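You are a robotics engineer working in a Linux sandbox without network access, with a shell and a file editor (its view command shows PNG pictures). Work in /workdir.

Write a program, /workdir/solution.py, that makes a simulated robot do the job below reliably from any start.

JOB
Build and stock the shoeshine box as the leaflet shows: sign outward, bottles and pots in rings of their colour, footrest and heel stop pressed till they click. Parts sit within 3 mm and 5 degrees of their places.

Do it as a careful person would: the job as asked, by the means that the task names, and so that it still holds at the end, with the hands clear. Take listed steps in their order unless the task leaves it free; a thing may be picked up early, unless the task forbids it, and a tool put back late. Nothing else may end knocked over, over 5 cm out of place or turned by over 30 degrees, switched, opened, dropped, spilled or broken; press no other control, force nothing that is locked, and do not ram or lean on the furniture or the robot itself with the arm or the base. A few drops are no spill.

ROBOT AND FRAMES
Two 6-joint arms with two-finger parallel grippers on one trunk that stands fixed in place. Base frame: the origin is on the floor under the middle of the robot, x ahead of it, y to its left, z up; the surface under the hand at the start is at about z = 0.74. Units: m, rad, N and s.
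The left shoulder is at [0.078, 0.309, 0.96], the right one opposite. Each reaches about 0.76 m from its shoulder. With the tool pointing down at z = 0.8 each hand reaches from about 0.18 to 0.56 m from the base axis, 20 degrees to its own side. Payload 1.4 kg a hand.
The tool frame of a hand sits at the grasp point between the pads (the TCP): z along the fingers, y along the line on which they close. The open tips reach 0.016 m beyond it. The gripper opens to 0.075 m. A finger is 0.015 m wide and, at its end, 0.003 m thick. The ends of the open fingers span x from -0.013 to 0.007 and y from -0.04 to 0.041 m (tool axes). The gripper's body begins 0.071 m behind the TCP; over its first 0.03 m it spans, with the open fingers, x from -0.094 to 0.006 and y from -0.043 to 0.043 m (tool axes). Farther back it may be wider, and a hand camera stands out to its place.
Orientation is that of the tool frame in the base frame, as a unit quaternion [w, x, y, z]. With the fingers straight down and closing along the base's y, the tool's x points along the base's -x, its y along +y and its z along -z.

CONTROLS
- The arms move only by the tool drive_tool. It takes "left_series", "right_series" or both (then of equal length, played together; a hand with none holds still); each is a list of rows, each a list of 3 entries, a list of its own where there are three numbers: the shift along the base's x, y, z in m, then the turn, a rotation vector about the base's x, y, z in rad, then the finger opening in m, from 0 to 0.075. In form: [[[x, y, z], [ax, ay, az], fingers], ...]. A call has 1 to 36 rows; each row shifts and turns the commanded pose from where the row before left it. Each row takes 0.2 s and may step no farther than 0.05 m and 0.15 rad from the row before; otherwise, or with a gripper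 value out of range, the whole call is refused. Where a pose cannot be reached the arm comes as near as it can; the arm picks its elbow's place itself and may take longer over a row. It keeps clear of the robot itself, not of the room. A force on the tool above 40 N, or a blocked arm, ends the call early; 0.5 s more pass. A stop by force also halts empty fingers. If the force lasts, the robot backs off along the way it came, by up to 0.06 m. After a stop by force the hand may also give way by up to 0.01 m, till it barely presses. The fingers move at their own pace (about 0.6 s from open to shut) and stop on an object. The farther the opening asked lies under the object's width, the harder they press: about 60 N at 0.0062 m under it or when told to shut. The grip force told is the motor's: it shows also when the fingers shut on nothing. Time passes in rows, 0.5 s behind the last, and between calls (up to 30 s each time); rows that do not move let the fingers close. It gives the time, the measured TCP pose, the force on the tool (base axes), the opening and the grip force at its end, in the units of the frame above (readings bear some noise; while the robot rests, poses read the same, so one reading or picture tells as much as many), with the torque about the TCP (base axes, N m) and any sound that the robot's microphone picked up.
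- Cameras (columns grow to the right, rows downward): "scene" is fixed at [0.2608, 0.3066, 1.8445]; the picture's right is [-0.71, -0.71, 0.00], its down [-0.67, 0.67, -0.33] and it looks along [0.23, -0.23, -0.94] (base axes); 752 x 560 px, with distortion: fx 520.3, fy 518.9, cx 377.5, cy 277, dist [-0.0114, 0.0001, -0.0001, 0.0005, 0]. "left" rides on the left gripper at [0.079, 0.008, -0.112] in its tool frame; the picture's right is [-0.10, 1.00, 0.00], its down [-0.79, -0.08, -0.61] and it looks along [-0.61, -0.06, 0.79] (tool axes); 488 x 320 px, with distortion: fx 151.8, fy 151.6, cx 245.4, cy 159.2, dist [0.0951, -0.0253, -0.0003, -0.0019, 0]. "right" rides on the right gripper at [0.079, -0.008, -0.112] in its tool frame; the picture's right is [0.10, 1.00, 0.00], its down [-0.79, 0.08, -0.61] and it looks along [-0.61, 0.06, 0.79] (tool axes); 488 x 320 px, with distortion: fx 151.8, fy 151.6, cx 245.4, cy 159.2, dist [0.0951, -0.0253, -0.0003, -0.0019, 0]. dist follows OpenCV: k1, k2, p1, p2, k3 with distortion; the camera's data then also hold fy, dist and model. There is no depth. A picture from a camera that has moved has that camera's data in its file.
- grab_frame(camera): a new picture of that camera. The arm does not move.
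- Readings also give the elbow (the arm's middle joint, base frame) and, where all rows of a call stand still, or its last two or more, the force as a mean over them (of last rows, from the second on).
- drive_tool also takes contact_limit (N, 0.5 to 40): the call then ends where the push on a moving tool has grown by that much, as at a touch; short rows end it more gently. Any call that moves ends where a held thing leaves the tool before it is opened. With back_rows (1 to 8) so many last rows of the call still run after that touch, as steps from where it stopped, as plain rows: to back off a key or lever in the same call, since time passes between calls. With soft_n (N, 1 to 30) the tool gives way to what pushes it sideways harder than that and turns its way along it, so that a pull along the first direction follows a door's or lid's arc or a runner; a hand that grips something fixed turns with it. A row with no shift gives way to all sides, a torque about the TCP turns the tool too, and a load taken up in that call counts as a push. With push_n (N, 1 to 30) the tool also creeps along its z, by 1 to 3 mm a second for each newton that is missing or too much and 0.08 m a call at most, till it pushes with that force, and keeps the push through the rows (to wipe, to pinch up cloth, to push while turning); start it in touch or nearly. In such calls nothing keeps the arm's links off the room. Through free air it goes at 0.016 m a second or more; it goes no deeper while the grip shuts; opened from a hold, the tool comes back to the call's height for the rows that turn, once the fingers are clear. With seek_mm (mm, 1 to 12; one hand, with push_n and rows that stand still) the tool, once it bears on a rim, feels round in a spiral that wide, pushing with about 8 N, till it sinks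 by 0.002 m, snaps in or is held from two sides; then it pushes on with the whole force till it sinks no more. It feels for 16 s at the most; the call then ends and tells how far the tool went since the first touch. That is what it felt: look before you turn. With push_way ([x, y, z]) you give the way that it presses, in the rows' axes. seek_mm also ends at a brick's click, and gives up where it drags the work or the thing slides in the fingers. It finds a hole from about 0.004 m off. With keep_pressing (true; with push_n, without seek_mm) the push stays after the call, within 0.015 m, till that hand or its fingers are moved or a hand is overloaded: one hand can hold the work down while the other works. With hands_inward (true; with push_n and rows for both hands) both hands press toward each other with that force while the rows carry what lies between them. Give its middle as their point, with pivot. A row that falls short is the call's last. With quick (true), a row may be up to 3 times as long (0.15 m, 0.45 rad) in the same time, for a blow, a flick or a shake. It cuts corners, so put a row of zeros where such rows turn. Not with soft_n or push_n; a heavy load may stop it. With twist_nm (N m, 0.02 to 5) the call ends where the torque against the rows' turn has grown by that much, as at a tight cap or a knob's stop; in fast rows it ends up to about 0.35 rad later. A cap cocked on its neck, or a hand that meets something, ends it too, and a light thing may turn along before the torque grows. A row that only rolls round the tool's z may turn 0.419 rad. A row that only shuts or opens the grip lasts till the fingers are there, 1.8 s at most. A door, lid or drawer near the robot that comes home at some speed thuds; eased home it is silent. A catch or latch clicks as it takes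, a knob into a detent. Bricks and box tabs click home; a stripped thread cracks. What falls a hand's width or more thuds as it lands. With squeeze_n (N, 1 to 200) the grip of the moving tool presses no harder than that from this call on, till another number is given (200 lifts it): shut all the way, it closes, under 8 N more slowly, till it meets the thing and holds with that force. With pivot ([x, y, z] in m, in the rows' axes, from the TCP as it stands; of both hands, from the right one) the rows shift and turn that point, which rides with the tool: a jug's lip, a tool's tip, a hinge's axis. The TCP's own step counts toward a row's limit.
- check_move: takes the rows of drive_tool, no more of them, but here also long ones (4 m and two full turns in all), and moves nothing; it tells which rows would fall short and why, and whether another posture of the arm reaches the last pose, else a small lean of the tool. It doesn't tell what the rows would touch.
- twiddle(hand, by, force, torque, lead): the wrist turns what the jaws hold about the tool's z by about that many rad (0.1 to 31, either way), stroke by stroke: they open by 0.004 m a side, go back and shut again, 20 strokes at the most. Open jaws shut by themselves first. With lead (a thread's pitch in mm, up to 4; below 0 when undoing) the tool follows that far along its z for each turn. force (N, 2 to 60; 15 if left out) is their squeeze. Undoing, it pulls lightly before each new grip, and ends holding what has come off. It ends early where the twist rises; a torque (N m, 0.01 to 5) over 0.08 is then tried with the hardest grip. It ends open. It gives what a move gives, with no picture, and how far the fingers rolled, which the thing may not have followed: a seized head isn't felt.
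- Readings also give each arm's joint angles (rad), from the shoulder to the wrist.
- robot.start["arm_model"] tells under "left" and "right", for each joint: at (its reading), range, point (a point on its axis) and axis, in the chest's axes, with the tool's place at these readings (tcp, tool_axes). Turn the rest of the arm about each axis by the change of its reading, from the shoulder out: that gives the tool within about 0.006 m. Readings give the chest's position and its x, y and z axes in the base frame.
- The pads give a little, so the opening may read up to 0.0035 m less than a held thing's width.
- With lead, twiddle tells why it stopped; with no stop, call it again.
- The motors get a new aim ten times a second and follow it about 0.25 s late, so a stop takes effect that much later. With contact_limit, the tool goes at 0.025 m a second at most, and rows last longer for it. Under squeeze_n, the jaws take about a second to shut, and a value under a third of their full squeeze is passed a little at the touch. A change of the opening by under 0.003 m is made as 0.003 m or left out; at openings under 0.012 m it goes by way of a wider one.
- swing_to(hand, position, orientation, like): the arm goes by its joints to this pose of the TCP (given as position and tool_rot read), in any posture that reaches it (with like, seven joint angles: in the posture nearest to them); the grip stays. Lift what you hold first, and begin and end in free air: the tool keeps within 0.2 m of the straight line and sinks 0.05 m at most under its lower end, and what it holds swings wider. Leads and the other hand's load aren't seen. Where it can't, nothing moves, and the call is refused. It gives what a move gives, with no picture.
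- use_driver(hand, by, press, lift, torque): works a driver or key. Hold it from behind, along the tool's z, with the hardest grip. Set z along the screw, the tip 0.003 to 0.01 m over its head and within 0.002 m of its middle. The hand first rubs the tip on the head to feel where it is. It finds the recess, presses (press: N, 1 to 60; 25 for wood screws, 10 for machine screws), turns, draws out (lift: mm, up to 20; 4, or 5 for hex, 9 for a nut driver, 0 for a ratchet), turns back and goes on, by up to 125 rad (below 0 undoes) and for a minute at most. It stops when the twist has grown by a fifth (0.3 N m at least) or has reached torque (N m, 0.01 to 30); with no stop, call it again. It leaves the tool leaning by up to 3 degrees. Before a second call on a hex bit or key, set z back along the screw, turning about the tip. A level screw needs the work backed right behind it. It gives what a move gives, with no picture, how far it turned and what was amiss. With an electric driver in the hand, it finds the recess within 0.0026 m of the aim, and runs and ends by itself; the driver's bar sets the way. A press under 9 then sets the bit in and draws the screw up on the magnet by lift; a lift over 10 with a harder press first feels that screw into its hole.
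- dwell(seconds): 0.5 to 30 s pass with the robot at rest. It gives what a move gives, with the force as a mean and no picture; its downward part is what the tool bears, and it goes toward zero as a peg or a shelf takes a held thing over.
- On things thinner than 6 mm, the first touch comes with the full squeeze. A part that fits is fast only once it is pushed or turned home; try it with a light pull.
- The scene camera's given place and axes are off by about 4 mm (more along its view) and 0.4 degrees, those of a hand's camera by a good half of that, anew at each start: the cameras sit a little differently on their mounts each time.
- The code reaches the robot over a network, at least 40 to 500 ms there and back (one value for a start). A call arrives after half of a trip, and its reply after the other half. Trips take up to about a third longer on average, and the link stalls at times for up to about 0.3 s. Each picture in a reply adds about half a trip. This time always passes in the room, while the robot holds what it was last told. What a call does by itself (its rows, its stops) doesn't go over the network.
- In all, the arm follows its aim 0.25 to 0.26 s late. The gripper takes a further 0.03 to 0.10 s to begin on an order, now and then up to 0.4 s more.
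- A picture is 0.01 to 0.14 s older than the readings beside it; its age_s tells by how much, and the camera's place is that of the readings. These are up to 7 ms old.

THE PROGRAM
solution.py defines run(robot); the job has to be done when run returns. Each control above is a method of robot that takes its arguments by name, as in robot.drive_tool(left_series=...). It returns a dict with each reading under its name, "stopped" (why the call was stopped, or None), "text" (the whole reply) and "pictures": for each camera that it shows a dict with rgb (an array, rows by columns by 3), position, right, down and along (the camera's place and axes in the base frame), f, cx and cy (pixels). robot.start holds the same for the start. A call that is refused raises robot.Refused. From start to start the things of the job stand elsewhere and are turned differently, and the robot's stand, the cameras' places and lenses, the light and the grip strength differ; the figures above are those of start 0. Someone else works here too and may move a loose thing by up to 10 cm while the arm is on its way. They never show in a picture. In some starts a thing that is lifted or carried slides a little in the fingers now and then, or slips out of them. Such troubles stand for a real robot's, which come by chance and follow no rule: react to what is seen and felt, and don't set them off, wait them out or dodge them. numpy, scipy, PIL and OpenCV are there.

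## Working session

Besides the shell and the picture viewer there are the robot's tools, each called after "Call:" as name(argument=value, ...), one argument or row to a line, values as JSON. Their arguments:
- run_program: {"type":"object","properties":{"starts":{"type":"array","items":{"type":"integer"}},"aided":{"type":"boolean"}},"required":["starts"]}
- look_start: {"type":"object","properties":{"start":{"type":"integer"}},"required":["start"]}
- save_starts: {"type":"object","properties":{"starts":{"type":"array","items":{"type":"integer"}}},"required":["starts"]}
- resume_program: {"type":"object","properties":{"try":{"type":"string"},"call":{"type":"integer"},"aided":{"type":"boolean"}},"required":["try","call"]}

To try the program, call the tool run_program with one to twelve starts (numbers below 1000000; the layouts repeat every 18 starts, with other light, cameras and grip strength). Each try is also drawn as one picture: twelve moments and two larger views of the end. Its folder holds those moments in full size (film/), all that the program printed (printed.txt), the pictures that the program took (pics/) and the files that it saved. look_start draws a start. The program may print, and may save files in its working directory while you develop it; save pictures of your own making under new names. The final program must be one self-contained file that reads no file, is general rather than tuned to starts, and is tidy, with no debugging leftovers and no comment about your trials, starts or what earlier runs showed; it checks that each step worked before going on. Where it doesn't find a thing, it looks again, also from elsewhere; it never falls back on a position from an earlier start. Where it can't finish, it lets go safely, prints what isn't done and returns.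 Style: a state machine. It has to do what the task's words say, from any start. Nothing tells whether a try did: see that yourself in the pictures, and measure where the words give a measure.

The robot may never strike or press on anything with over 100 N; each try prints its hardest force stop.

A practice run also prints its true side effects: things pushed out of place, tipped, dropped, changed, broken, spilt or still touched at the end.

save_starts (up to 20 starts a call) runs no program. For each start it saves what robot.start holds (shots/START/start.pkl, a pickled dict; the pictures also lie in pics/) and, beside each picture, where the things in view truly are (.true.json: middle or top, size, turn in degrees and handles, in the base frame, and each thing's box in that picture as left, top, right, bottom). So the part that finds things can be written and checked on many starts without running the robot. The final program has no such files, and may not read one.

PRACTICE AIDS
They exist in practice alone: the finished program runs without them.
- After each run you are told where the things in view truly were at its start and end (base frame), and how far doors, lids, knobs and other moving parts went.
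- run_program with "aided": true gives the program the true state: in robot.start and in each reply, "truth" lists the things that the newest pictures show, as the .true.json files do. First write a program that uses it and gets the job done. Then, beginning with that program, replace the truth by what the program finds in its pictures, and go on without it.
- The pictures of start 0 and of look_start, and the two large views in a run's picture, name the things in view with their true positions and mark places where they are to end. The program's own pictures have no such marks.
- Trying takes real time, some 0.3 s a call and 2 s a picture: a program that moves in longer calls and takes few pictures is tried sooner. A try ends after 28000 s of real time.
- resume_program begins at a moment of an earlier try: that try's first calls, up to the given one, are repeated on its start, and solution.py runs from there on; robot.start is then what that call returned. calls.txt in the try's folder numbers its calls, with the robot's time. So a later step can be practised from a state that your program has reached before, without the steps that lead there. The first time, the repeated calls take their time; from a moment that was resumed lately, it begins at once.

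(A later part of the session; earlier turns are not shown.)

```bash
cd /workdir && wc -l src/*.py && cat src/90_job.py
```

```text
   148 src/10_geometry.py
   282 src/20_shapes.py
   351 src/30_vision.py
   106 src/40_belief.py
   365 src/50_arm.py
   138 src/55_kinds.py
   384 src/60_world.py
   217 src/70_planner.py
   156 src/80_pilot.py
   460 src/90_job.py
  2607 total


# ----------------------------------------------------------------------- state machine

State = enum.Enum("State", "SURVEY ORIENT CHOOSE FIND PREPARE PLAN APPROACH GRASP DRAG CARRY ALIGN "
                           "ENTER LOWER PRESS SET_ASIDE RELEASE CHECK RECOVER REVIEW FINISH END")
FRONT_LABEL = grid(np.linspace(-13, 13, 14), [-84], np.linspace(3, BASE_TOP - 3, 3)) * MM
SEAT_TOLERANCE = np.array([3 * MM, 5 * DEG])
AIM_HEIGHT, PANEL_LEAD = 6 * MM, 12 * MM
CLICK_FORCES = (14, 22, 30, 35, 39)


class Job:
    """The state machine.  Each state is a method that returns the next state."""

    def __init__(self, robot):
        self.world = World(robot)
        self.pilot = Pilot(self.world)
        self.things = self.world.things
        self.frame = self.things["frame"]
        self.placed, self.clicked = {}, set()
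        self.tries = collections.Counter()
        self.shunned = {}
        self.step = self.hop = self.thing = self.arm = self.watcher = None
        self.problem = ""

    def run(self):
        state = State.SURVEY
        while state is not State.END:
            trace("==", state.name, self.thing and self.thing.name) #DEV
            try:
                state = getattr(self, state.name.lower())()
            except (Mishap, self.world.robot.Refused) as mishap:
                self.problem = str(mishap)
                trace("mishap", self.problem) #DEV
                state = State.RECOVER if self._may(60, "recover") else State.END
        undone = ", ".join(step.name for step in self._open_steps())
        print(f"Not done: {undone} ({self.problem})." if undone
              else "The box is built and stocked.")

    def _may(self, most, *what):
        """Counts a try, and tells whether it is within the limit."""
        self.tries[what] += 1
        return self.tries[what] <= most

    def _give_up(self, problem):
        self.problem = problem
        return State.FINISH

    def _open_steps(self):
        return [step for step in STEPS if step not in self.placed]

    def _due_steps(self):
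        """The open steps of the leaflet's first unfinished picture."""
        steps = self._open_steps()
        return [step for step in steps if step.number == steps[0].number]

    def _parts_for(self, step):
        parts = [thing for thing in self.things.values()
                 if thing.kind is self.things[step.name].kind and thing not in self.placed.values()]
        return [part for part in parts if part.known and self._has_entered(step, part)] or parts

    def _seat_of(self, step):
        """Where a part belongs, going by the part that guides it."""
        guide = next((each for each in self.placed if each.name == step.guide), None)
        frame = self.placed[guide].pose @ inverse(guide.seat) if guide else self.frame.pose
        return Spot(frame @ step.seat, step.depth * MM)

    def _misfit(self, step, part):
        """How far a part is off its seat, as a share of what is allowed."""
        twist = twist_between(part.pose, part.nearest(self._seat_of(step).pose))
        return (norm(twist.reshape(2, 3)) / SEAT_TOLERANCE).max()

    def _has_entered(self, step, part):
        seat, corners = self._seat_of(step), part.shape.corners
        offsets = apply(part.pose, corners) - apply(part.nearest(seat.pose), corners)
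        return norm(offsets[:, :2]).max() < 15 * MM and offsets[:, 2].max() < seat.depth - 2 * MM

    def _target(self):
        return self._seat_of(self.step) if self.hop.final else self.hop.spot

    def _goal(self):
        return self.thing.nearest(self._target().pose)

    def _tool_over(self, height):
        """The tool pose that holds the part this high over its goal."""
        return shifted(self._goal(), height * EZ) @ inverse(self.thing.local)

    def _height(self, points=None):
        """How far the highest of these points of the part still has to go down."""
        points = self.thing.shape.corners if points is None else points
        return (apply(self.thing.pose, points) - apply(self._goal(), points))[:, 2].max()

    def _all_in_sight(self):
        """Looks for lost things in the views at hand, and tells whether none stays lost."""
        return all([self.world.find_again(thing) for thing in self.world.known() if thing.lost])

    def _begin(self, hop):
        self.hop, self.thing, self.arm = hop, hop.thing, hop.arm
        shunned = self.shunned.setdefault(hop.thing, np.zeros((2, len(hop.thing.kind.grasps))))
        shunned[hop.choice] += 1
        trace("hop", hop.arm.side, hop.final, hop.cost, hop.thing.name, hop.tool[:3, 3] / MM, np.arctan2(-hop.tool[2, 0], -hop.tool[2, 2]) / DEG) #DEV
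        return State.APPROACH

    def survey(self):
        """Looks over the table with both hands and finds everything on it."""
        self.world.forget()
        self.pilot.park(self.world.arms[0])
        for arm in reversed(self.world.arms):
            list(self.pilot.look_around(arm, 6 * self.tries["survey",]))
        self.world.look()
        missing = self.world.find_all()
        trace("survey", missing, self.world.agreement()) #DEV
        if self._may(2, "survey") and (missing or self.world.agreement() < 0.9):
            return State.SURVEY
        return self._give_up("the frame was not found") if "frame" in missing else State.ORIENT

    def orient(self):
        """Looks for the FRONT label on the frame's near side."""
        frame, world = self.frame, self.world
        if frame.pose[:3, 1] @ (frame.middle - world.arms[0].stand.pose[:3, 3]) < 0:
            world.turn_round(frame)
        label, outward = apply(frame.pose, FRONT_LABEL).mean(axis=0), -frame.pose[:3, 1]
        self.pilot.watch(world.arms, frame, FRONT_LABEL,
                         lambda eyes: (eyes - label) @ outward / norm(eyes - label) ** 2.5)
        share, pixels = world.evidence(frame, FRONT_LABEL, -EY, "label")
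        trace("label", share, pixels) #DEV
        if share < 0.1:
            world.turn_round(frame)
        cheat(self) #DEV
        return State.CHOOSE

    def choose(self):
        """Goes on with the leaflet, once all that this takes is in sight."""
        if not self._open_steps():
            return State.REVIEW
        if not self._may(14, "choose", len(self.placed)):
            return State.FINISH
        found = all(part.known for step in self._due_steps() for part in self._parts_for(step))
        return State.PREPARE if found and self.frame.known and self._all_in_sight() else State.FIND

    def find(self):
        """Looks for what is missing, from one place after the other."""
        needed = [self.frame] + [part for step in self._due_steps()
                                 for part in self._parts_for(step)]
        wanted = [thing for thing in self.things.values()
                  if thing.lost or not thing.known and thing in needed]
        arms = sorted(self.world.arms, key=lambda arm: arm is not self.arm)
        views = itertools.chain(map(self.world.look, [*arms, None]), *[
            self.pilot.look_around(arm, 5 * self.tries["search",]) for arm in arms])
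        for _ in views:
            wanted = [thing for thing in wanted if not self.world.find_again(thing)]
            if not wanted:
                return State.CHOOSE
        self.problem = f"the {wanted[0].name} was not found"
        for thing in wanted:
            self.world.write_off(thing)
        in_vain = any(thing in needed for thing in wanted) and not self._may(2, "search")
        return State.FINISH if in_vain else State.CHOOSE

    def prepare(self):
        """Brings the frame within reach, and clears away parts that the box would hem in."""
        world, frame, steps = self.world, self.frame, self._open_steps()
        spot = better_place(world, frame, steps)
        hop = spot and plan_hop(world, frame, spot, self.shunned.get(frame, 0))
        if hop and hop.final and self._may(4, "drag"):
            return self._begin(dataclasses.replace(hop, final=False))
        for step in steps[len(self._due_steps()):]:
            part = self.things[step.name]
            coming = [(self.things[each.name].shape.solids, self._seat_of(each).pose)
                      for each in steps if each.number < step.number]
            if (part.known and norm(part.middle - frame.middle) < 0.25
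                    and gets_hemmed_in(world, part, coming)):
                hop = plan_hop(world, part, self._seat_of(step), self.shunned.get(part, 0), coming)
                if hop and self._may(3, "clear", part):
                    return self._begin(hop)
        return State.PLAN

    def plan(self):
        """Picks part, arm and grasp, and if need be a place to set the part down on the way."""
        for self.step in self._due_steps():
            hops = [plan_hop(self.world, part, self._seat_of(self.step), self.shunned.get(part, 0))
                    for part in self._parts_for(self.step)]
            if any(hops):
                return self._begin(min(filter(None, hops), key=lambda hop: hop.cost))
        return self._give_up(f"the {self.step.name} is out of reach")

    def approach(self):
        """Brings the open hand over the part, looks again, and lowers it round the part."""
        arm, thing, planned = self.arm, self.thing, self.thing.pose
        rise = max(thing.top - self.hop.grip[2, 3], 0) + 40 * MM
        arm.opening = min(arm.opening, self.hop.opening)
        self.pilot.travel(arm, arm.raised(arm.solve(self.hop.grip)[None], [rise])[0])
        arm.set_fingers(self.hop.opening)
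        if not self.world.confirm(arm, thing) or not self._all_in_sight():
            return State.FIND
        if norm(twist_between(planned, thing.pose) * (1, 1, 1, 0.05, 0.05, 0.05)) > 10 * MM:
            return State.CHOOSE
        grip = arm.solve(self.hop.grip)
        way = arm.raised(np.tile(grip, (9, 1)), np.r_[np.linspace(rise - 5 * MM, 10 * MM, 8), 0])
        self.pilot.make_room(arm, way)
        arm.follow(np.vstack([way[0], paced(arm, way[:-1], SINKING_SPEED),
                              paced(arm, way[-2:], SINKING_SPEED / 2)]))
        return State.GRASP

    def grasp(self):
        """Closes the fingers on the part and makes sure that they hold it."""
        arm, thing = self.arm, self.thing
        for _ in range(3):
            self.world.look(arm)
            goal = self.hop.grip
            off = twist_between(arm.pose, goal)
            trace("grasp off", off[:3] / MM, off[3:] / DEG) #DEV
            if thing.lost or norm(off[:3]) > 12 * MM:
                raise Mishap(f"the {thing.name} is not between the fingers")
            if norm(off[:3]) < 2 * MM or not arm.adjust(goal, goal[:3, 3], tolerances(1.2, 1.5)):
                break
        arm.set_fingers(0)
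        trace("gap", arm.gap / MM, self.hop.width / MM) #DEV
        if not arm.holds(self.hop.width):
            arm.set_fingers(self.hop.opening)
            raise Mishap(f"the fingers missed the {thing.name}")
        self.world.take(arm, thing, self.hop.tool, self.hop.lean)
        arm.clicked, self.watcher = False, None
        return State.DRAG if thing is self.frame else State.CARRY

    def drag(self):
        """Slides the frame over the table, aiming farther by what the soft arm falls short."""
        beyond = np.zeros(6)
        for _ in range(4):
            self.pilot.glide(self.arm, nudged(self._tool_over(0), beyond), 0.025, free=False)
            self.world.look(self.arm)
            lack = twist_between(self.arm.pose, self._tool_over(0)) * (1, 1, 0, 0, 0, 1)
            trace("note drag", lack[:2] / MM, lack[5] / DEG) #DEV
            if norm(tolerances(4, 2) @ lack) < 1:
                break
            beyond = np.clip(beyond + 0.8 * lack, *np.outer((-1, 1), np.repeat((0.025, 0.1), 3)))
        return State.RELEASE

    def carry(self):
        """Carries the part to just over its target, unless it is in its seat already."""
        arm, thing, target = self.arm, self.thing, self._target()
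        first = self._may(1, "carry", self.hop)
        if first and self.hop.final and self._has_entered(self.step, thing):
            if not self.step.clicks:
                self.pilot.glide(arm, self._tool_over(6 * MM), 0.03, free=False)
                self._look_at_work()
            return State.LOWER
        cost, symmetry = holding(arm, target, Relief(self.world, thing))
        trace("carry cost", cost) #DEV
        if cost == np.inf or self.tries["carry", self.hop] > 4:
            return State.SET_ASIDE
        tool = shifted(target.pose, (target.depth + HOVER) * EZ) @ symmetry @ inverse(thing.local)
        self.watcher = None
        self.pilot.travel(arm, np.clip(arm.solve(tool), JOINT_LOW, JOINT_HIGH))
        self._look_at_work()
        return State.ALIGN if self.hop.final else State.LOWER

    def _second_look(self, arms, points):
        """Has a hand look at points of the part from another side than the last view did."""
        target = apply(self.thing.pose, points).mean(axis=0)
        ray = unit(target - self.world.views[-1].pose[:3, 3])
        return self.pilot.watch(arms, self.thing, points, lambda eyes: norm(
            np.cross(unit(target - eyes), ray)) / (norm(target - eyes) + self.thing.shape.radius))

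    def _look_at_work(self):
        if not self.arm.holds(self.hop.width):
            raise Mishap(f"the {self.thing.name} has left the fingers")
        for arm in filter(None, (self.watcher, self.arm)):
            self.world.look(arm)

    def _steer(self, aim, foot, weights, free):
        """Corrects the hand by sight till a point of the part is where the aim puts it."""
        arm = self.arm
        for _ in range(5 if free else 2):
            point = self.thing.pose @ pose(foot)
            off = twist_between(point, aim() @ inverse(arm.pose) @ point)
            trace("align" if free else "straighten", off[:3] / MM, off[3:] / DEG, norm(weights @ off), report(self)) #DEV
            if norm(off[:3]) > 30 * MM:
                raise Mishap(f"the {self.thing.name} is far off its way")
            if norm(weights @ off) < 1.7 or not arm.adjust(aim(), point[:3, 3], weights, free):
                break
            self._look_at_work()

    def _foot(self):
        """The point of the part that goes in next.  A panel goes in end by end."""
        if "panel" not in self.thing.name:
            return np.zeros(3)
        eye = (inverse(self.thing.pose) @ self.arm.camera.pose)[:3, 3]
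        near = np.sign(eye[0]) * self.thing.shape.corners[:, 0].max() * EX
        return near if self._height(near) > self._target().depth - 2.5 * MM else -near

    def _landing(self, foot):
        """The part's pose on the rim, seen from its seat, and how exact it has to be."""
        count = self.tries["landing", self.hop, foot[0]]
        probe = 0.8 * MM * np.sqrt(count) * rot(2.4 * count * EZ)[1]
        rim = (self._target().depth - MM) * EZ
        length = np.ptp(self.thing.shape.corners[:, :2], axis=0).max()
        if not foot.any():
            yaw = 20 if self.thing.kind.folds == ROUND else min(1.2 * MM / length / DEG, 1)
            return pose(rim + probe), tolerances((0.55, 0.55, 2.5), (0.9, 0.9, yaw))
        second = self._height(-foot) < self._target().depth - 2.5 * MM
        probe[0] = -np.sign(foot[0]) * ((0.4 if second else 2) * MM + 0.5 * abs(probe[0]))
        lean = turned(EY, (-1 if second else 1) * PANEL_LEAD / (2 * foot[0]))
        play = MM / length / DEG
        return (pose(foot + rim + probe) @ lean @ pose(-foot),
                tolerances((0.7, 0.35, 2), (1, 3 * play, 1.5 * play)) if second
                else tolerances((1.0, 0.3, 2.5), (1, 2 * play, 2 * play)))

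    def align(self):
        """Lines the part up with its seat, just over the rim."""
        arm, thing, foot = self.arm, self.thing, self._foot()
        if self.frame.lost:
            self.problem = "the box has moved"
            return State.SET_ASIDE
        if not self.watcher and (thing.kind.folds < ROUND or self.tries["landing", self.hop, 0]):
            helper, corners = self.pilot.other(arm), thing.shape.corners
            if self._second_look([helper], corners[corners[:, 2] < thing.shape.middle[2]]):
                self.watcher = helper
        landing, weights = self._landing(foot)
        weights = weights @ both(thing.pose[:3, :3].T) @ arm.after_nod(apply(thing.pose, foot)[0])
        self._steer(lambda: arm.lifted(self._goal() @ landing @ inverse(thing.local), AIM_HEIGHT,
                                       apply(thing.local, foot)[0]), foot, weights, free=True)
        return State.ENTER

    def enter(self):
        """Lets the part down a little by the shoulder alone, and sees whether it goes in."""
        arm, foot, depth = self.arm, self._foot(), self._target().depth
        point = apply(self.thing.local, foot)[0]
        arm.nod(depth - self._height(foot) - 9 * MM, point)
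        self._look_at_work()
        trace("entered", (depth - self._height(foot)) / MM, (depth - self._height()) / MM, report(self)) #DEV
        if depth - self._height() > min(3 * MM, depth / 2):
            return State.LOWER
        if not self._may(14, "landing", self.hop, foot[0]):
            self.problem = f"the {self.thing.name} would not go in"
            return State.SET_ASIDE
        if self._foot() @ foot >= 0:
            arm.nod(depth - self._height(foot) + AIM_HEIGHT - MM, point)
            self._look_at_work()
        return State.ALIGN

    def lower(self):
        """Slides the part down by a stage, having set it straight."""
        arm, origin = self.arm, np.zeros(3)
        height = self._height(origin)
        self._steer(lambda: self._tool_over(height), origin, tolerances((1.5, 1.5, 3), 1.0), False)
        last = height < 15 * MM
        self.pilot.glide(arm, self._tool_over(-3 * MM if last else max(height - 30 * MM, 7 * MM)),
                         0.02 if last else 0.04, free=False)
        self._look_at_work()
        trace("seated", self._height() / MM, report(self)) #DEV
        if self.hop.final and self.step.clicks:
            return State.PRESS
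        if last and self._height() < 2.5 * MM:
            return State.RELEASE
        if last or height - self._height(origin) < 5 * MM:
            if not self._may(2, "jam", self.hop, self.tries["carry", self.hop]):
                self.problem = f"the {self.thing.name} jams"
                return State.RELEASE if self._height(origin) < 6 * MM else State.CARRY
            arm.press(6, self.thing.middle)
            self._look_at_work()
            trace("note jam", self._height() / MM) #DEV
        return State.LOWER

    def press(self):
        """Presses harder and harder till the part clicks."""
        arm, point = self.arm, self.thing.middle
        for force in CLICK_FORCES:
            if not arm.clicked and force < arm.strength(point):
                arm.press(force, point)
                trace("press", force, arm.clicked, self._height() / MM) #DEV
        return State.RELEASE

    def set_aside(self):
        """Picks a free place for a part that cannot go on as it is held."""
        relief = Relief(self.world, self.thing)
        options = [(holding(self.arm, spot, relief)[0], spot)
                   for spot in free_spots(self.world, self.thing.kind, relief)]
        cost, spot = min(options, key=lambda option: option[0], default=(np.inf, None))
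        if cost == np.inf or not self._may(8, "set aside", self.thing):
            return self._give_up(f"there is no place to set the {self.thing.name} down")
        self.hop = dataclasses.replace(self.hop, spot=spot, final=False)
        return State.CARRY

    def release(self):
        """Lets go and draws the hand straight up."""
        arm, thing, goal = self.arm, self.thing, self._goal()
        if self.hop.final and arm.clicked:
            self.clicked.add(self.step)
        arm.set_fingers(widest_opening(arm, Relief(self.world, thing)), rows=3)
        self.world.leave(arm, self.frame if self.hop.final else self.world.ground)
        if not self.hop.final:
            self.world.pin(thing, goal, tolerances((100, 100, 0.1), (0.05, 0.05, 100)))
        rise = max(thing.top - arm.pose[2, 3], 0) + 35 * MM
        way = arm.raised(np.tile(arm.posture, (8, 1)), np.linspace(0, rise, 8))
        arm.follow(paced(arm, way, SINKING_SPEED))
        self.world.confirm(arm, thing)
        return State.CHECK if self.hop.final else State.CHOOSE

    def check(self):
        """Sees whether the part sits where it belongs."""
        step, thing = self.step, self.thing
        limit = min(0.8 + 0.15 * self.tries["refit", step], 1.1)
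        fit = self.world.views[-1].fits[thing]
        if not (fit and fit.sure) or self._misfit(step, thing) > limit:
            self._second_look(self.world.arms, thing.shape.skin)
        off = twist_between(thing.pose, self._goal()) #DEV
        trace("check", off[:3] / MM, off[3:] / DEG, report(self)) #DEV
        if thing.lost or self._misfit(step, thing) > limit:
            self.tries["refit", step] += 1
            self.problem = f"the {thing.name} does not sit right"
        elif step.clicks and step not in self.clicked:
            self.problem = f"the {thing.name} has not clicked"
        else:
            self.world.pin(thing, self._goal(), tolerances((1, 1, 0.4), 1))
            self.placed[step] = thing
        return State.CHOOSE

    def recover(self):
        """Takes stock after something unforeseen."""
        arm = self.arm
        self.world.wait(1.5)
        if arm and arm.held:
            if arm.clicked or arm.opening > 0 or arm.held is self.frame:
                return State.RELEASE
            arm.set_fingers(0)
            if arm.holds(self.hop.width):
                return State.CARRY
            self.world.lose(arm)
        return State.CHOOSE if self.frame.known else State.SURVEY

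    def review(self):
        """Looks the finished box over with both hands, and reopens what has come out of place."""
        if not self._may(2, "review"):
            return State.FINISH
        middle = self.frame.middle
        for arm in self.world.arms:
            self.pilot.park(self.pilot.other(arm))
            self.pilot.watch([arm], self.things["deck"], self.things["deck"].shape.skin,
                             lambda eyes: (eyes - middle)[:, 2] / (0.2 + norm(eyes - middle)) ** 2)
        trace("note review", [self._misfit(*pair) for pair in self.placed.items()]) #DEV
        self.placed = {step: part for step, part in self.placed.items()
                       if step.clicks or self._misfit(step, part) < 1.2}
        self.problem = "it has come out of place"
        return State.CHOOSE if self._open_steps() else State.FINISH

    def finish(self):
        """Lets down what is still held, and takes both hands clear."""
        for arm in self.world.arms:
            if arm.held:
                self.pilot.let_down(arm)
                self.world.leave(arm, self.world.ground)
        for arm in sorted(self.world.arms, key=lambda arm: -arm.pose[2, 3]):
            self.pilot.park(arm)
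        return State.END


def run(robot):
    Job(robot).run()
```

```bash
cd /workdir && cat src/50_arm.py src/55_kinds.py
```

```text
# -------------------------------------------------------------------------------- arms

# The joints are swing, shoulder, elbow, wrist pitch, wrist tilt and roll.  With all at zero
# the upper arm stands upright, the forearm points ahead and the fingers point down.
JOINT_AXES = np.array([EZ, EY, EY, EY, EX, EZ])
LINK_ENDS = np.array([(20, 0, 0), (0, 0, 264), (245, 0, 60), (0, 0, -74), (0, 0, 0),
                      (-44, 0, -166.4)]) * MM
JOINT_LOW = np.array([-2.0, -1.4, -1.13, -3.0, -1.25, -1.99])
JOINT_HIGH = np.array([2.0, 1.9, 1.35, -0.10, 1.25, 1.99])
STIFFNESS = np.array([80.0, 80.0, 80.0, 10.0, 10.0, 10.0])
FRICTION_LEAD = np.array([6.5, 15.0, 18.0, 22.0, 15.0, 15.0]) * 1e-3
SHOULDER = np.eye(6)[1]
# For each joint: zero error, sag, gear error, and a rest that varies with posture.
USUAL_ERRORS = np.outer([0, 1, 0, 0], [0, -1, 0, -4, -6, 0]) * DEG
ERROR_SPREADS = np.array([[2.0] * 6, [0, 1, 1.5, 3, 3, 0], [0.2] * 6, [0.12] * 6]) * DEG
USUAL_LEAN, STAND_DOUBT = turned(EY, -0.8 * DEG), spread((8, 2.5, 2.5), (0.2, 0.4, 0))
FINGERS_DOWN = pose(turn=np.diag([-1.0, 1.0, -1.0]))
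FULL_OPENING = 0.075
ROW_TIME = 0.2


class Mishap(Exception):
    """Something did not go as planned."""


def cuboid(xs, ys, zs):
    return Solid(grid(xs, ys, zs) * MM)


def drum(radius, start, end):
    start, end = np.array(start, float), np.array(end, float)
    ring = compass(12) @ np.linalg.svd([end - start])[2][::-1] * radius
    return Solid(np.r_[start + ring, end + ring] * MM)


def finger_solids(sign):
    """Slabs between cross sections, each given as (z, least x, thickness)."""
    sections = [(16, -6, 3), (0, -16, 4.5), (-20, -34, 10), (-40, -57, 18), (-56, -95, 25),
                (-68, -97, 26)]
    corners = [np.array([(x, 0, z), (x, sign * thick, z), (-6, sign * thick, z),
                         (6, sign * 0.8 * thick, z), (6, 0, z)]) for z, x, thick in sections]
    return [Solid(np.r_[a, b] * MM) for a, b in zip(corners, corners[1:])]


def hand_pose(place, yaw=0.0, pitch=0.0):
    """Fingers down, then pitched away from the hand's camera and swung about the vertical."""
    return pose(place) @ turned(EZ, yaw) @ turned(EY, -pitch) @ FINGERS_DOWN


class Chain:
    """The kinematics of one arm on its stand."""

    def __init__(self, stand):
        self.stand = stand

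    def frames(self, angles):
        """The frames of the six links and of the tool, for any array of postures."""
        angles = np.asarray(angles)
        frames = np.tile(np.eye(4), (*angles.shape[:-1], 7, 1, 1))
        turns = rot((angles[..., None] * JOINT_AXES).reshape(-1, 3)).reshape(*angles.shape, 3, 3)
        turn, place = self.stand.local[:3, :3], self.stand.local[:3, 3]
        for joint, end in enumerate(LINK_ENDS):
            turn = turn @ turns[..., joint, :, :]
            frames[..., joint, :3, :3], frames[..., joint, :3, 3] = turn, place
            place = place + turn @ end
        frames[..., 6, :3, :3], frames[..., 6, :3, 3] = turn @ FINGERS_DOWN[:3, :3], place
        return frames

    def tool(self, angles):
        return self.frames(angles)[..., 6, :, :]

    def rates(self, angles, point):
        """How each joint shifts a point that rides on the tool, and how it turns the tool."""
        frames = self.frames(angles)[..., :6, :, :]
        axes = (frames[..., :3, :3] @ JOINT_AXES[..., None])[..., 0]
        levers = np.asarray(point)[..., None, :] - frames[..., :3, 3]
        return np.swapaxes(np.concatenate([np.cross(axes, levers), axes], -1), -1, -2)

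    def solve(self, poses):
        """The postures for tool poses.  Out of reach, the elbow comes out past its limit."""
        poses = inverse(self.stand.local) @ poses
        turn = poses[..., :3, :3] @ FINGERS_DOWN[:3, :3]
        wrist = poses[..., :3, 3] - turn @ LINK_ENDS[5]
        swing = np.arctan2(wrist[..., 1], wrist[..., 0])
        cos, sin = np.cos(swing)[..., None], np.sin(swing)[..., None]
        ahead = cos * turn[..., 0, :] + sin * turn[..., 1, :]
        aside = cos * turn[..., 1, :] - sin * turn[..., 0, :]
        pitch = np.arctan2(ahead[..., 2], turn[..., 2, 2])
        out = norm(wrist[..., :2]) - LINK_ENDS[0, 0] - LINK_ENDS[3, 2] * np.sin(pitch)
        up = wrist[..., 2] - LINK_ENDS[3, 2] * np.cos(pitch)
        upper, fore = norm(LINK_ENDS[1:3])
        bend = np.arccos(np.clip((out ** 2 + up ** 2 - upper ** 2 - fore ** 2)
                                 / (2 * upper * fore), -1, 1))
        shoulder = np.arctan2(out, up) - np.arctan2(fore * np.sin(bend),
                                                    upper + fore * np.cos(bend))
        elbow = bend - np.arctan2(LINK_ENDS[2, 0], LINK_ENDS[2, 2])
        return np.stack([swing, shoulder, elbow, pitch - shoulder - elbow,
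                         -np.arcsin(np.clip(aside[..., 2], -1, 1)),
                         np.arctan2(aside[..., 0], aside[..., 1])], -1)

    def raised(self, angles, heights):
        """The postures with the tool higher up, pitched as little as reach demands."""
        tools = shifted(self.tool(angles), np.outer(heights, EZ))
        sideways = np.c_[-np.sin(angles[:, 0]), np.cos(angles[:, 0]), np.zeros(len(angles))]
        pitches = np.arange(-40, 71) * DEG
        tools = np.repeat(tools[:, None], len(pitches), axis=1)
        turns = rot((-pitches[:, None] * sideways[:, None]).reshape(-1, 3))
        tools[..., :3, :3] = turns.reshape(len(angles), -1, 3, 3) @ tools[..., :3, :3]
        options = self.solve(tools)
        lacking = np.maximum(0, np.minimum(0.03, self.leeway(angles))[:, None] - 1e-6
                             - self.leeway(options))
        best = options[np.arange(len(angles)), np.argmin(30 * lacking + abs(pitches), axis=1)]
        return np.clip(best, JOINT_LOW, JOINT_HIGH)

    @staticmethod
    def leeway(angles):
        return np.minimum(angles - JOINT_LOW, JOINT_HIGH - angles).min(axis=-1)


class Limb(Chain):
    """The bulk of one arm."""

    def __init__(self, stand, sign):
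        super().__init__(stand)
        self.sign = sign
        self.link_solids = {
            1: [cuboid((-42, 42), (-50, 50), (-45, 305))],
            2: [drum(42, (-30, 0, 20), (275, 0, 65))],
            3: [drum(31, (35, 0, -74), (97, 0, -74)), cuboid((-30, 75), (-32, 32), (-45, 25))]}
        self.palm = [cuboid((-93, 6), (-51, 51), (-78, -67)),
                     cuboid((-93, 0), (-40, 40), (-106, -78)),
                     drum(32, (-44, 0, -100), (-44, 0, -197))]
        self.camera_mount = [drum(5, (-15, 0, -128), (79, sign * 8, -128)),
                             drum(18, (83, sign * 8 - 15, -127), (83, sign * 8 + 15, -127))]
        self.fingers = {side: finger_solids(side) for side in (-1, 1)}
        skins = {side: skin(solids, 8 * MM) for side, solids in self.fingers.items()}
        skins[0] = skin(self.palm + self.camera_mount, 10 * MM)
        self.hand_skin = np.vstack(list(skins.values()))
        self.hand_sides = np.repeat(list(skins), [len(points) for points in skins.values()])
        self.link_skins = {link: skin(self.link_solids[link], 25 * MM) for link in (2, 3)}

    def points(self, angles, gap):
        """Points that cover the hand and the forearm, for each posture."""
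        frames = self.frames(angles).astype(np.float32)
        hand = self.hand_skin + np.outer(self.hand_sides * gap / 2, EY)
        return np.concatenate([apply(frames[..., link, :, :], points.astype(np.float32))
                               for link, points in {6: hand, **self.link_skins}.items()], -2)

    def self_clearance(self, angles):
        """How far the hand's camera stays from the middle lines of its own arm."""
        frames = self.frames(angles)
        camera = apply(frames[..., 6, :, :], self.camera_mount[1].middle[None])
        starts, links = frames[..., 1:3, :3, 3], np.diff(frames[..., 1:4, :3, 3], axis=-2)
        share = np.clip(dot(camera - starts, links) / dot(links, links), 0, 1)
        return norm(camera - starts - links * share[..., None]).min(axis=-1)


class Arm(Limb):
    """Drives one arm and learns how it differs from its readings and its commands."""

    def __init__(self, robot, side, ground):
        sign = 1 if side == "left" else -1
        foot = pose(np.round(robot.start["chest position"], 3) + (0.06, sign * 0.3, 0))
        super().__init__(Node(ground, foot @ USUAL_LEAN, STAND_DOUBT), sign)
        self.as_read = Chain(Node(ground, foot, spread(0, 0)))
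        self.robot, self.side, self.belief = robot, side, ground.belief
        self.errors = USUAL_ERRORS.copy()
        self.slot = self.belief.enrol(self, np.diag(ERROR_SPREADS.ravel() ** 2))
        # For each joint: middle and half width of the commands under which friction holds it.
        self.band = np.c_[np.zeros(6), FRICTION_LEAD]
        self.band_doubt = np.eye(2) * (0.25 * FRICTION_LEAD[:, None, None]) ** 2
        self.held = None
        self.clicked = False
        self.reply = robot.start
        self.opening = self.gap
        self.command = self._read_tool()
        self.angles = self.as_read.solve(self.command)
        self.pose = self.command
        self.camera = Node(self, camera_pose(robot.start["pictures"][side]), spread(2.5, 0.25))

    @property
    def gap(self):
        return float(np.clip(self.reply[self.side + "_finger_gap"], 0, FULL_OPENING))

    @property
    def posture(self):
        return self.angles + self._offsets(self.angles + self.errors[0])

    def _read_tool(self):
        w, x, y, z = self.reply[self.side + "_tool_rot"]
        return pose(self.reply[self.side + "_position"],
                    Rotation.from_quat([x, y, z, w]).as_matrix())

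    def _levers(self, angles):
        """The gripper's lever arm about each joint."""
        middle = apply(self.tool(angles), np.array([(-0.04, 0, -0.11)]))[..., 0, :]
        return self.rates(angles, middle)[..., 2, :]

    def _features(self, angles):
        return np.stack(np.broadcast_arrays(1.0, self._levers(angles), angles, 1.0), -2)

    def _offsets(self, angles):
        return (self._features(angles) * self.errors).sum(axis=-2)

    def correct(self, step):
        self.errors += step.reshape(self.errors.shape)
        self.pose = self.tool(self.posture)

    def jacobian(self, point):
        rates = self.rates(self.posture, point)
        own = np.hstack([rates * feature for feature in self._features(self.posture)])
        return self.stand.jacobian(point) + self.belief.rows(self, own)

    def _read_angles(self):
        """The posture that agrees best with the readings of tool, elbow and joints."""
        chain = self.as_read
        angles = chain.solve(self._read_tool())
        elbow, tip = chain.frames(angles)[[2, 6], :3, 3]
        motors = np.delete(self.reply[self.side + "_joint angles"], 2)
        motors = (motors - np.pi / 2 * np.array([0, 0, 1, 1, 1, 0])) * (
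            -self.sign, 1, 1, 1, self.sign, self.sign)
        slopes = np.r_[chain.rates(angles, tip),
                       chain.rates(angles, elbow)[:3] * (1, 1, 0, 0, 0, 0), np.eye(6)]
        misses = np.r_[np.zeros(6), self.reply[self.side + "_elbow"] - elbow, motors - angles]
        weights = np.repeat([8, 1, 4, 1, 1], 3)
        return angles + np.linalg.lstsq(slopes * weights[:, None], misses * weights)[0]

    def note(self, reply):
        """Takes in new readings."""
        self.reply = reply
        angles = self._read_angles()
        keep = np.ones_like(self.errors)
        keep[-1] = np.exp(-norm(angles - self.angles) / 0.6 - 0.03)
        self.angles = angles
        self.belief.loosen(self, np.diag(((1 - keep ** 2) * ERROR_SPREADS ** 2).ravel()),
                           keep.ravel())
        self.correct(self.errors * (keep - 1))

    def bodies(self, with_camera=True):
        frames = self.frames(self.posture)
        return ([(solids, frames[link]) for link, solids in self.link_solids.items()]
                + [(self.palm + self.camera_mount * with_camera, self.pose)]
                + [(solids, self.pose @ pose(side * self.gap / 2 * EY))
                   for side, solids in self.fingers.items()])

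    def _lead(self, angles, force, point=None):
        """How far the command has to lie ahead of the joints to exert this upward force."""
        point = self.tool(angles)[..., :3, 3] if point is None else point
        return self.rates(angles, point)[..., 2, :] * force / STIFFNESS

    def _neutral(self, angles):
        """The command under which the joints rest where they are."""
        weight = self.held.kind.weight if self.held else 0.0
        return angles + self.band[:, 0] + self._lead(angles, weight + SHOULDER)

    def _send(self, commands, openings=None, **options):
        """Plays postures as rows, at least one row for each."""
        rows = []
        openings = np.broadcast_to(self.opening if openings is None else openings, len(commands))
        for goal, opening in zip(self.as_read.tool(commands), openings):
            twist = twist_between(self.command, goal)
            count = int(max(norm(twist[:3]) / 0.049, norm(twist[3:]) / 0.148)) + 1
            rows += [[*(twist / count).reshape(2, 3).tolist(), float(opening)]] * count
            self.command, self.opening = goal, opening
        for first in range(0, len(rows), 36):
            series = {self.side + "_series": rows[first:first + 36]}
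            self.note(self.robot.drive_tool(**series, **options))
            self.clicked |= any(word in str(self.reply.get("heard")) for word in ("click", "snap"))
            if self.reply["stopped"]:
                self.command = self._read_tool()
                raise Mishap(self.reply["stopped"])

    def _jitter(self):
        """The covariance of where the joints stop, around where they were sent."""
        inverse_rates = np.linalg.pinv(self.rates(self.angles, self.pose[:3, 3]), 1e-3)
        return (inverse_rates @ spread(0.45, 0.08) @ inverse_rates.T
                + np.diag(0.12 * FRICTION_LEAD) ** 2)

    def _learn_band(self, lag, ways, travel):
        self.band_doubt += np.diag([1.5e-3, 0.7e-3]) ** 2 * min(1, norm(travel) + 0.25)
        jitter = np.diag(self._jitter())
        lag = lag + 0.7 * np.sqrt(jitter) * ways * (ways * travel < 0.3 * ways * (travel + lag))
        slopes = np.c_[abs(ways), ways]
        cross = dot(self.band_doubt, slopes[:, None])
        gain = cross / (dot(cross, slopes) + jitter)[:, None]
        self.band_doubt -= gain[:, :, None] * cross[:, None]
        self.band += gain * np.clip(lag, -0.015, 0.015)[:, None]
        self.band[:, 1] = np.clip(self.band[:, 1], 0.4 * FRICTION_LEAD, 2 * FRICTION_LEAD)

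    def _drive(self, path, free):
        """Goes through these readings, leading each joint by what its friction takes."""
        start = self.angles
        steps = np.diff(path, axis=0, prepend=[start])
        ways = np.sign(steps) * (abs(steps) > 1e-4)
        leads = ways * (self.band[:, 1] + 0.033 * SHOULDER * abs(self._levers(path)))
        rest = self._neutral(path[-1])
        self._send(np.vstack([self._neutral(start) + 0.7 * leads[0], self._neutral(path) + leads,
                              *[rest + leads[-1]] * 3, rest]))
        if free:
            self._learn_band(path[-1] - self.angles, ways[-1], self.angles - start)

    def follow(self, postures, free=True):
        self._drive(postures - self._offsets(postures), free)

    def adjust(self, goal, point, weights, free=True):
        """Takes a small step toward a true pose, with only those joints that are worth it."""
        rates = weights @ self.rates(self.posture, point)
        error, jitter = rates @ (self.solve(goal) - self.posture), self._jitter()
        options = []
        for used in itertools.product((0, 1), repeat=6):
            part = rates * used
            step = np.linalg.lstsq(part, error)[0]
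            cost = norm(error - part @ step) ** 2 + 0.5 * np.trace(part @ jitter @ part.T)
            options.append((cost + 0.15 * sum(used), step))
        step = min(options, key=lambda option: option[0])[1]
        path = np.linspace(self.angles, self.angles + step, int(abs(step).max() / 0.012) + 2)
        if step.any():
            self._drive(path[1:], free)
        return step.any()

    def _shoulder_turn(self, angles, rise, point):
        return SHOULDER * rise / self.rates(angles, apply(self.tool(angles), point)[0])[2, 1]

    def lifted(self, tool, rise, point):
        """The tool pose from which a nod brings the tool down to the given one."""
        angles = self.solve(tool)
        return self.tool(angles + self._shoulder_turn(angles, rise, point))

    def after_nod(self, point):
        """Turns an error of pose into what is left of it after a nod to the right height."""
        nod = self.rates(self.posture, point)[:, 1]
        result = np.eye(6)
        result[:, 2] = -nod / nod[2]
        return result

    def nod(self, rise, point):
        """Raises or lowers a point on the tool by the shoulder alone, which keeps its aim best."""
        goal = self.angles + self._shoulder_turn(self.posture, rise, point)
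        self._drive(np.linspace(self.angles, goal, int(abs(rise) / (5 * MM)) + 2)[1:], False)

    def strength(self, point):
        """The hardest press through a point that does not wind the wrist up too far."""
        return 0.4 / abs(self._lead(self.posture, 1.0, point)).max()

    def press(self, force, point):
        """Presses down through a point for a moment."""
        forces = np.r_[np.arange(4, force, 4), [force] * 3, np.arange(force, 0, -6), 0]
        self._send(self._neutral(self.angles)
                   + np.outer(-forces, self._lead(self.posture, 1.0, point)))

    def line(self, goal, speed):
        """The postures along a straight way to a true tool pose, one for each row."""
        twist = twist_between(self.pose, goal)
        count = int(max(norm(twist[:3]), 0.15 * norm(twist[3:])) / (0.2 * speed)) + 1
        return self.solve(np.array([nudged(self.pose, twist * (i + 1) / count)
                                    for i in range(count)]))

    def set_fingers(self, opening, rows=1, **options):
        openings = np.linspace(self.gap, opening, rows + 1)[1:]
        self._send([self._neutral(self.angles)] * rows, openings, **options)

    def holds(self, width):
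        return abs(self.gap - width) < min(5 * MM, 0.7 * width)


# ------------------------------------------------------------------------------- parts

ROUND = 24
GRASP = np.dtype([("tool", float, (4, 4)), ("width", float), ("cost", float)])


def pinches(point, width, pitches, yaws=(0,), cost=0.0, pad=3, turn=np.eye(3)):
    """Grasps that put the spot of the pads which lies `pad` mm beyond the TCP on a point."""
    return [(pose(np.array(point) * MM, turn) @ hand_pose((0, 0, 0), yaw * DEG, pitch * DEG)
             @ pose(-pad * MM * EZ), width * MM, cost) for yaw in yaws for pitch in pitches]


class Kind:
    """What the parts of one sort share.  Turned by 1 / folds of a turn, a part is the same."""

    def __init__(self, shape, folds, weight=0.0, grasps=(), rests=((0, 0, 0),), height=0):
        self.shape, self.folds, self.weight = shape, folds, weight
        self.grasps = np.array(list(grasps), GRASP)
        self.symmetries = np.array([turned(EZ, 2 * np.pi * i / folds) for i in range(folds)])
        turns = [turned(np.array(rest), DEG) for rest in rests]
        self.rests = [shifted(turn, (height * MM - apply(turn, shape.corners)[:, 2].min()) * EZ)
                      for turn in turns]


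def round_kind(shape, weight, *grips):
    """Each grip is given as (height, width, spot of the pads, cost)."""
    grasps = [grasp for height, width, pad, cost in grips for grasp in
              pinches((0, 0, height), width, range(-120, 121, 10), cost=cost, pad=pad)]
    return Kind(shape, ROUND, weight, grasps, [(0, 0, 0), (0, 90, 0)])


def panel_kind(name):
    """A panel is best held so that one of its ends lies under the hand's camera."""
    offsets = ({0: 0.0, 20: 0.3, -15: 0.3, -27: 0.6, -37: 1.0} if "end" in name
               else {42: 0.0, 62: 0.6, 10: 2.0})
    grasps = [grasp for offset, cost in offsets.items() for sign, yaw in ((-1, 0), (1, 180))
              for grasp in pinches((sign * offset, 0, 32), 6, range(-30, 51, 10), [yaw], cost)]
    return Kind(panel_shape(name), 1 if "sign" in name else 2, 0.3, grasps)


def frame_kind():
    """The frame is only ever slid over the table, by one of its posts."""
    return Kind(frame_shape(), 2, 0.0, [grasp for x in (-118, 118) for grasp in
                                        pinches((x, -70, 42), 24, range(-20, 31, 10), (0, 180))])


def heel_stop_kind():
    """Held by its ends it can be stood up; held by its back and its pin it can be shifted."""
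    grasps = (pinches((0, 0, PIN_LENGTH + 8), 40, range(-140, 141, 5), pad=13.3)
              + pinches((0, 0, 12), 24, range(40, 141, 10), (0, 180), 1.5, 13.3,
                        rot(90 * DEG * EX)))
    return Kind(heel_stop_shape(), 2, 0.1, grasps, [(0, 90, 0), (0, 180, 0)])


def deck_kind():
    """The fingers reach into two of the wells."""
    grasps = []
    for colour, cost in (("white", 0.0), ("black", 3.0)):
        pot, bottle = np.array(POT_WELLS["red"]), np.array(BOTTLE_WELLS[colour])
        across = unit(pot - bottle)
        rims = np.array([pot - 18.5 * across, bottle + 13 * across])
        yaw = np.arctan2(-across[0], across[1]) / DEG
        grasps += pinches((*rims.mean(axis=0), 4), norm(rims[0] - rims[1]), range(-20, 46, 5),
                          [yaw, yaw + 180], cost, pad=6)
    return Kind(deck_shape(), 1, 1.6, grasps, height=16)


def bar_kind(shape, folds, weight, height, *grips, **options):
    """Each grip is given as (place along the part, width, cost)."""
    grasps = [grasp for x, width, cost in grips for grasp in
              pinches((x, 0, height), width, range(-30, 51, 10), (0, 180), cost, pad=8)]
    return Kind(shape, folds, weight, grasps, **options)


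def catalogue():
    """All things, in the order in which they are looked for."""
    end_panel = panel_kind("end panel")
    pillar = round_kind(pillar_shape(), 0.2, (56, 24, 3, 0), (60, 24, 10, 0.7))
    dauber = round_kind(dauber_shape(), 0.2, (84, 16, 3, 0), (48, 25, 10, 0.7))
    return {
        "frame": frame_kind(),
        "deck": deck_kind(),
        "battens": Kind(battens_shape(), 2),
        "full rack": Kind(rack_shape(RACK_SLOTS), 1),
        "rack": Kind(rack_shape(), 2),
        **{name: end_panel if "end" in name else panel_kind(name) for name in RACK_SLOTS},
        "leaflet": Kind(leaflet_shape(), 1, rests=[(60, 0, 0)]),
        "footrest": bar_kind(footrest_shape(), 1, 1.2, 12, (0, 52, 0), (-25, 50, 1), (25, 54, 1)),
        **{colour + " pot": round_kind(pot_shape(colour), 0.6, (67, 40, 3, 0), (66, 40, 10, 1),
                                       (50, 40, 3, 1)) for colour in POT_WELLS},
        "brush": bar_kind(brush_shape(), 2, 0.4, 23, (0, 31, 0), (-15, 31, 0.2), (15, 31, 0.2),
                          (-28, 31, 0.6), (28, 31, 0.6)),
        **{colour + " bottle": round_kind(bottle_shape(colour), 0.5, (90, 22, 3, 0),
                                          (62, 30, 9, 0.3)) for colour in BOTTLE_WELLS},
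        "pillar 1": pillar, "pillar 2": pillar, "dauber 1": dauber, "dauber 2": dauber,
        "block": Kind(block_shape(), 2),
        "heel stop": heel_stop_kind()}


@dataclasses.dataclass(frozen=True)
class Step:
    """A part's picture in the leaflet, its seat, and how far it slides down to it, in mm."""

    number: int
    name: str
    place: tuple
    depth: float
    guide: str = "frame"
    yaw: float = 0.0
    clicks: bool = False

    @property
    def seat(self):
        return pose(np.array(self.place) * MM) @ turned(EZ, self.yaw * DEG)


WELL_DEPTH = DECK_TOP - BASE_TOP
STEPS = [
    Step(2, "sign panel", (0, -70, BASE_TOP), 42),
    Step(2, "long panel", (0, 70, BASE_TOP), 42),
    Step(3, "end panel 1", (-118, 0, BASE_TOP), 42, yaw=90),
    Step(3, "end panel 2", (118, 0, BASE_TOP), 42, yaw=90),
    Step(4, "deck", (0, 0, POST_TOP), ROD_TOP - POST_TOP),
    *[Step(5, colour + " pot", (*well, BASE_TOP), WELL_DEPTH, "deck")
      for colour, well in POT_WELLS.items()],
    *[Step(6, colour + " bottle", (*well, BASE_TOP), WELL_DEPTH, "deck")
      for colour, well in BOTTLE_WELLS.items()],
    Step(7, "dauber 1", (*DAUBER_WELLS[0], BASE_TOP), WELL_DEPTH, "deck"),
    Step(7, "dauber 2", (*DAUBER_WELLS[1], BASE_TOP), WELL_DEPTH, "deck"),
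    Step(8, "brush", (0, 0, DECK_TOP - RECESS_DEPTH), RECESS_DEPTH, "deck"),
    Step(9, "pillar 1", (-ROD_X, 0, DECK_TOP), ROD_TOP - DECK_TOP),
    Step(9, "pillar 2", (ROD_X, 0, DECK_TOP), ROD_TOP - DECK_TOP),
    Step(10, "footrest", (0, 0, DECK_TOP + 70), ROD_TOP - DECK_TOP - 70, clicks=True),
    Step(11, "heel stop", (HEEL_HOLE_X, 0, DECK_TOP + 88 - PIN_LENGTH), PIN_LENGTH, "footrest",
         clicks=True),
]
```

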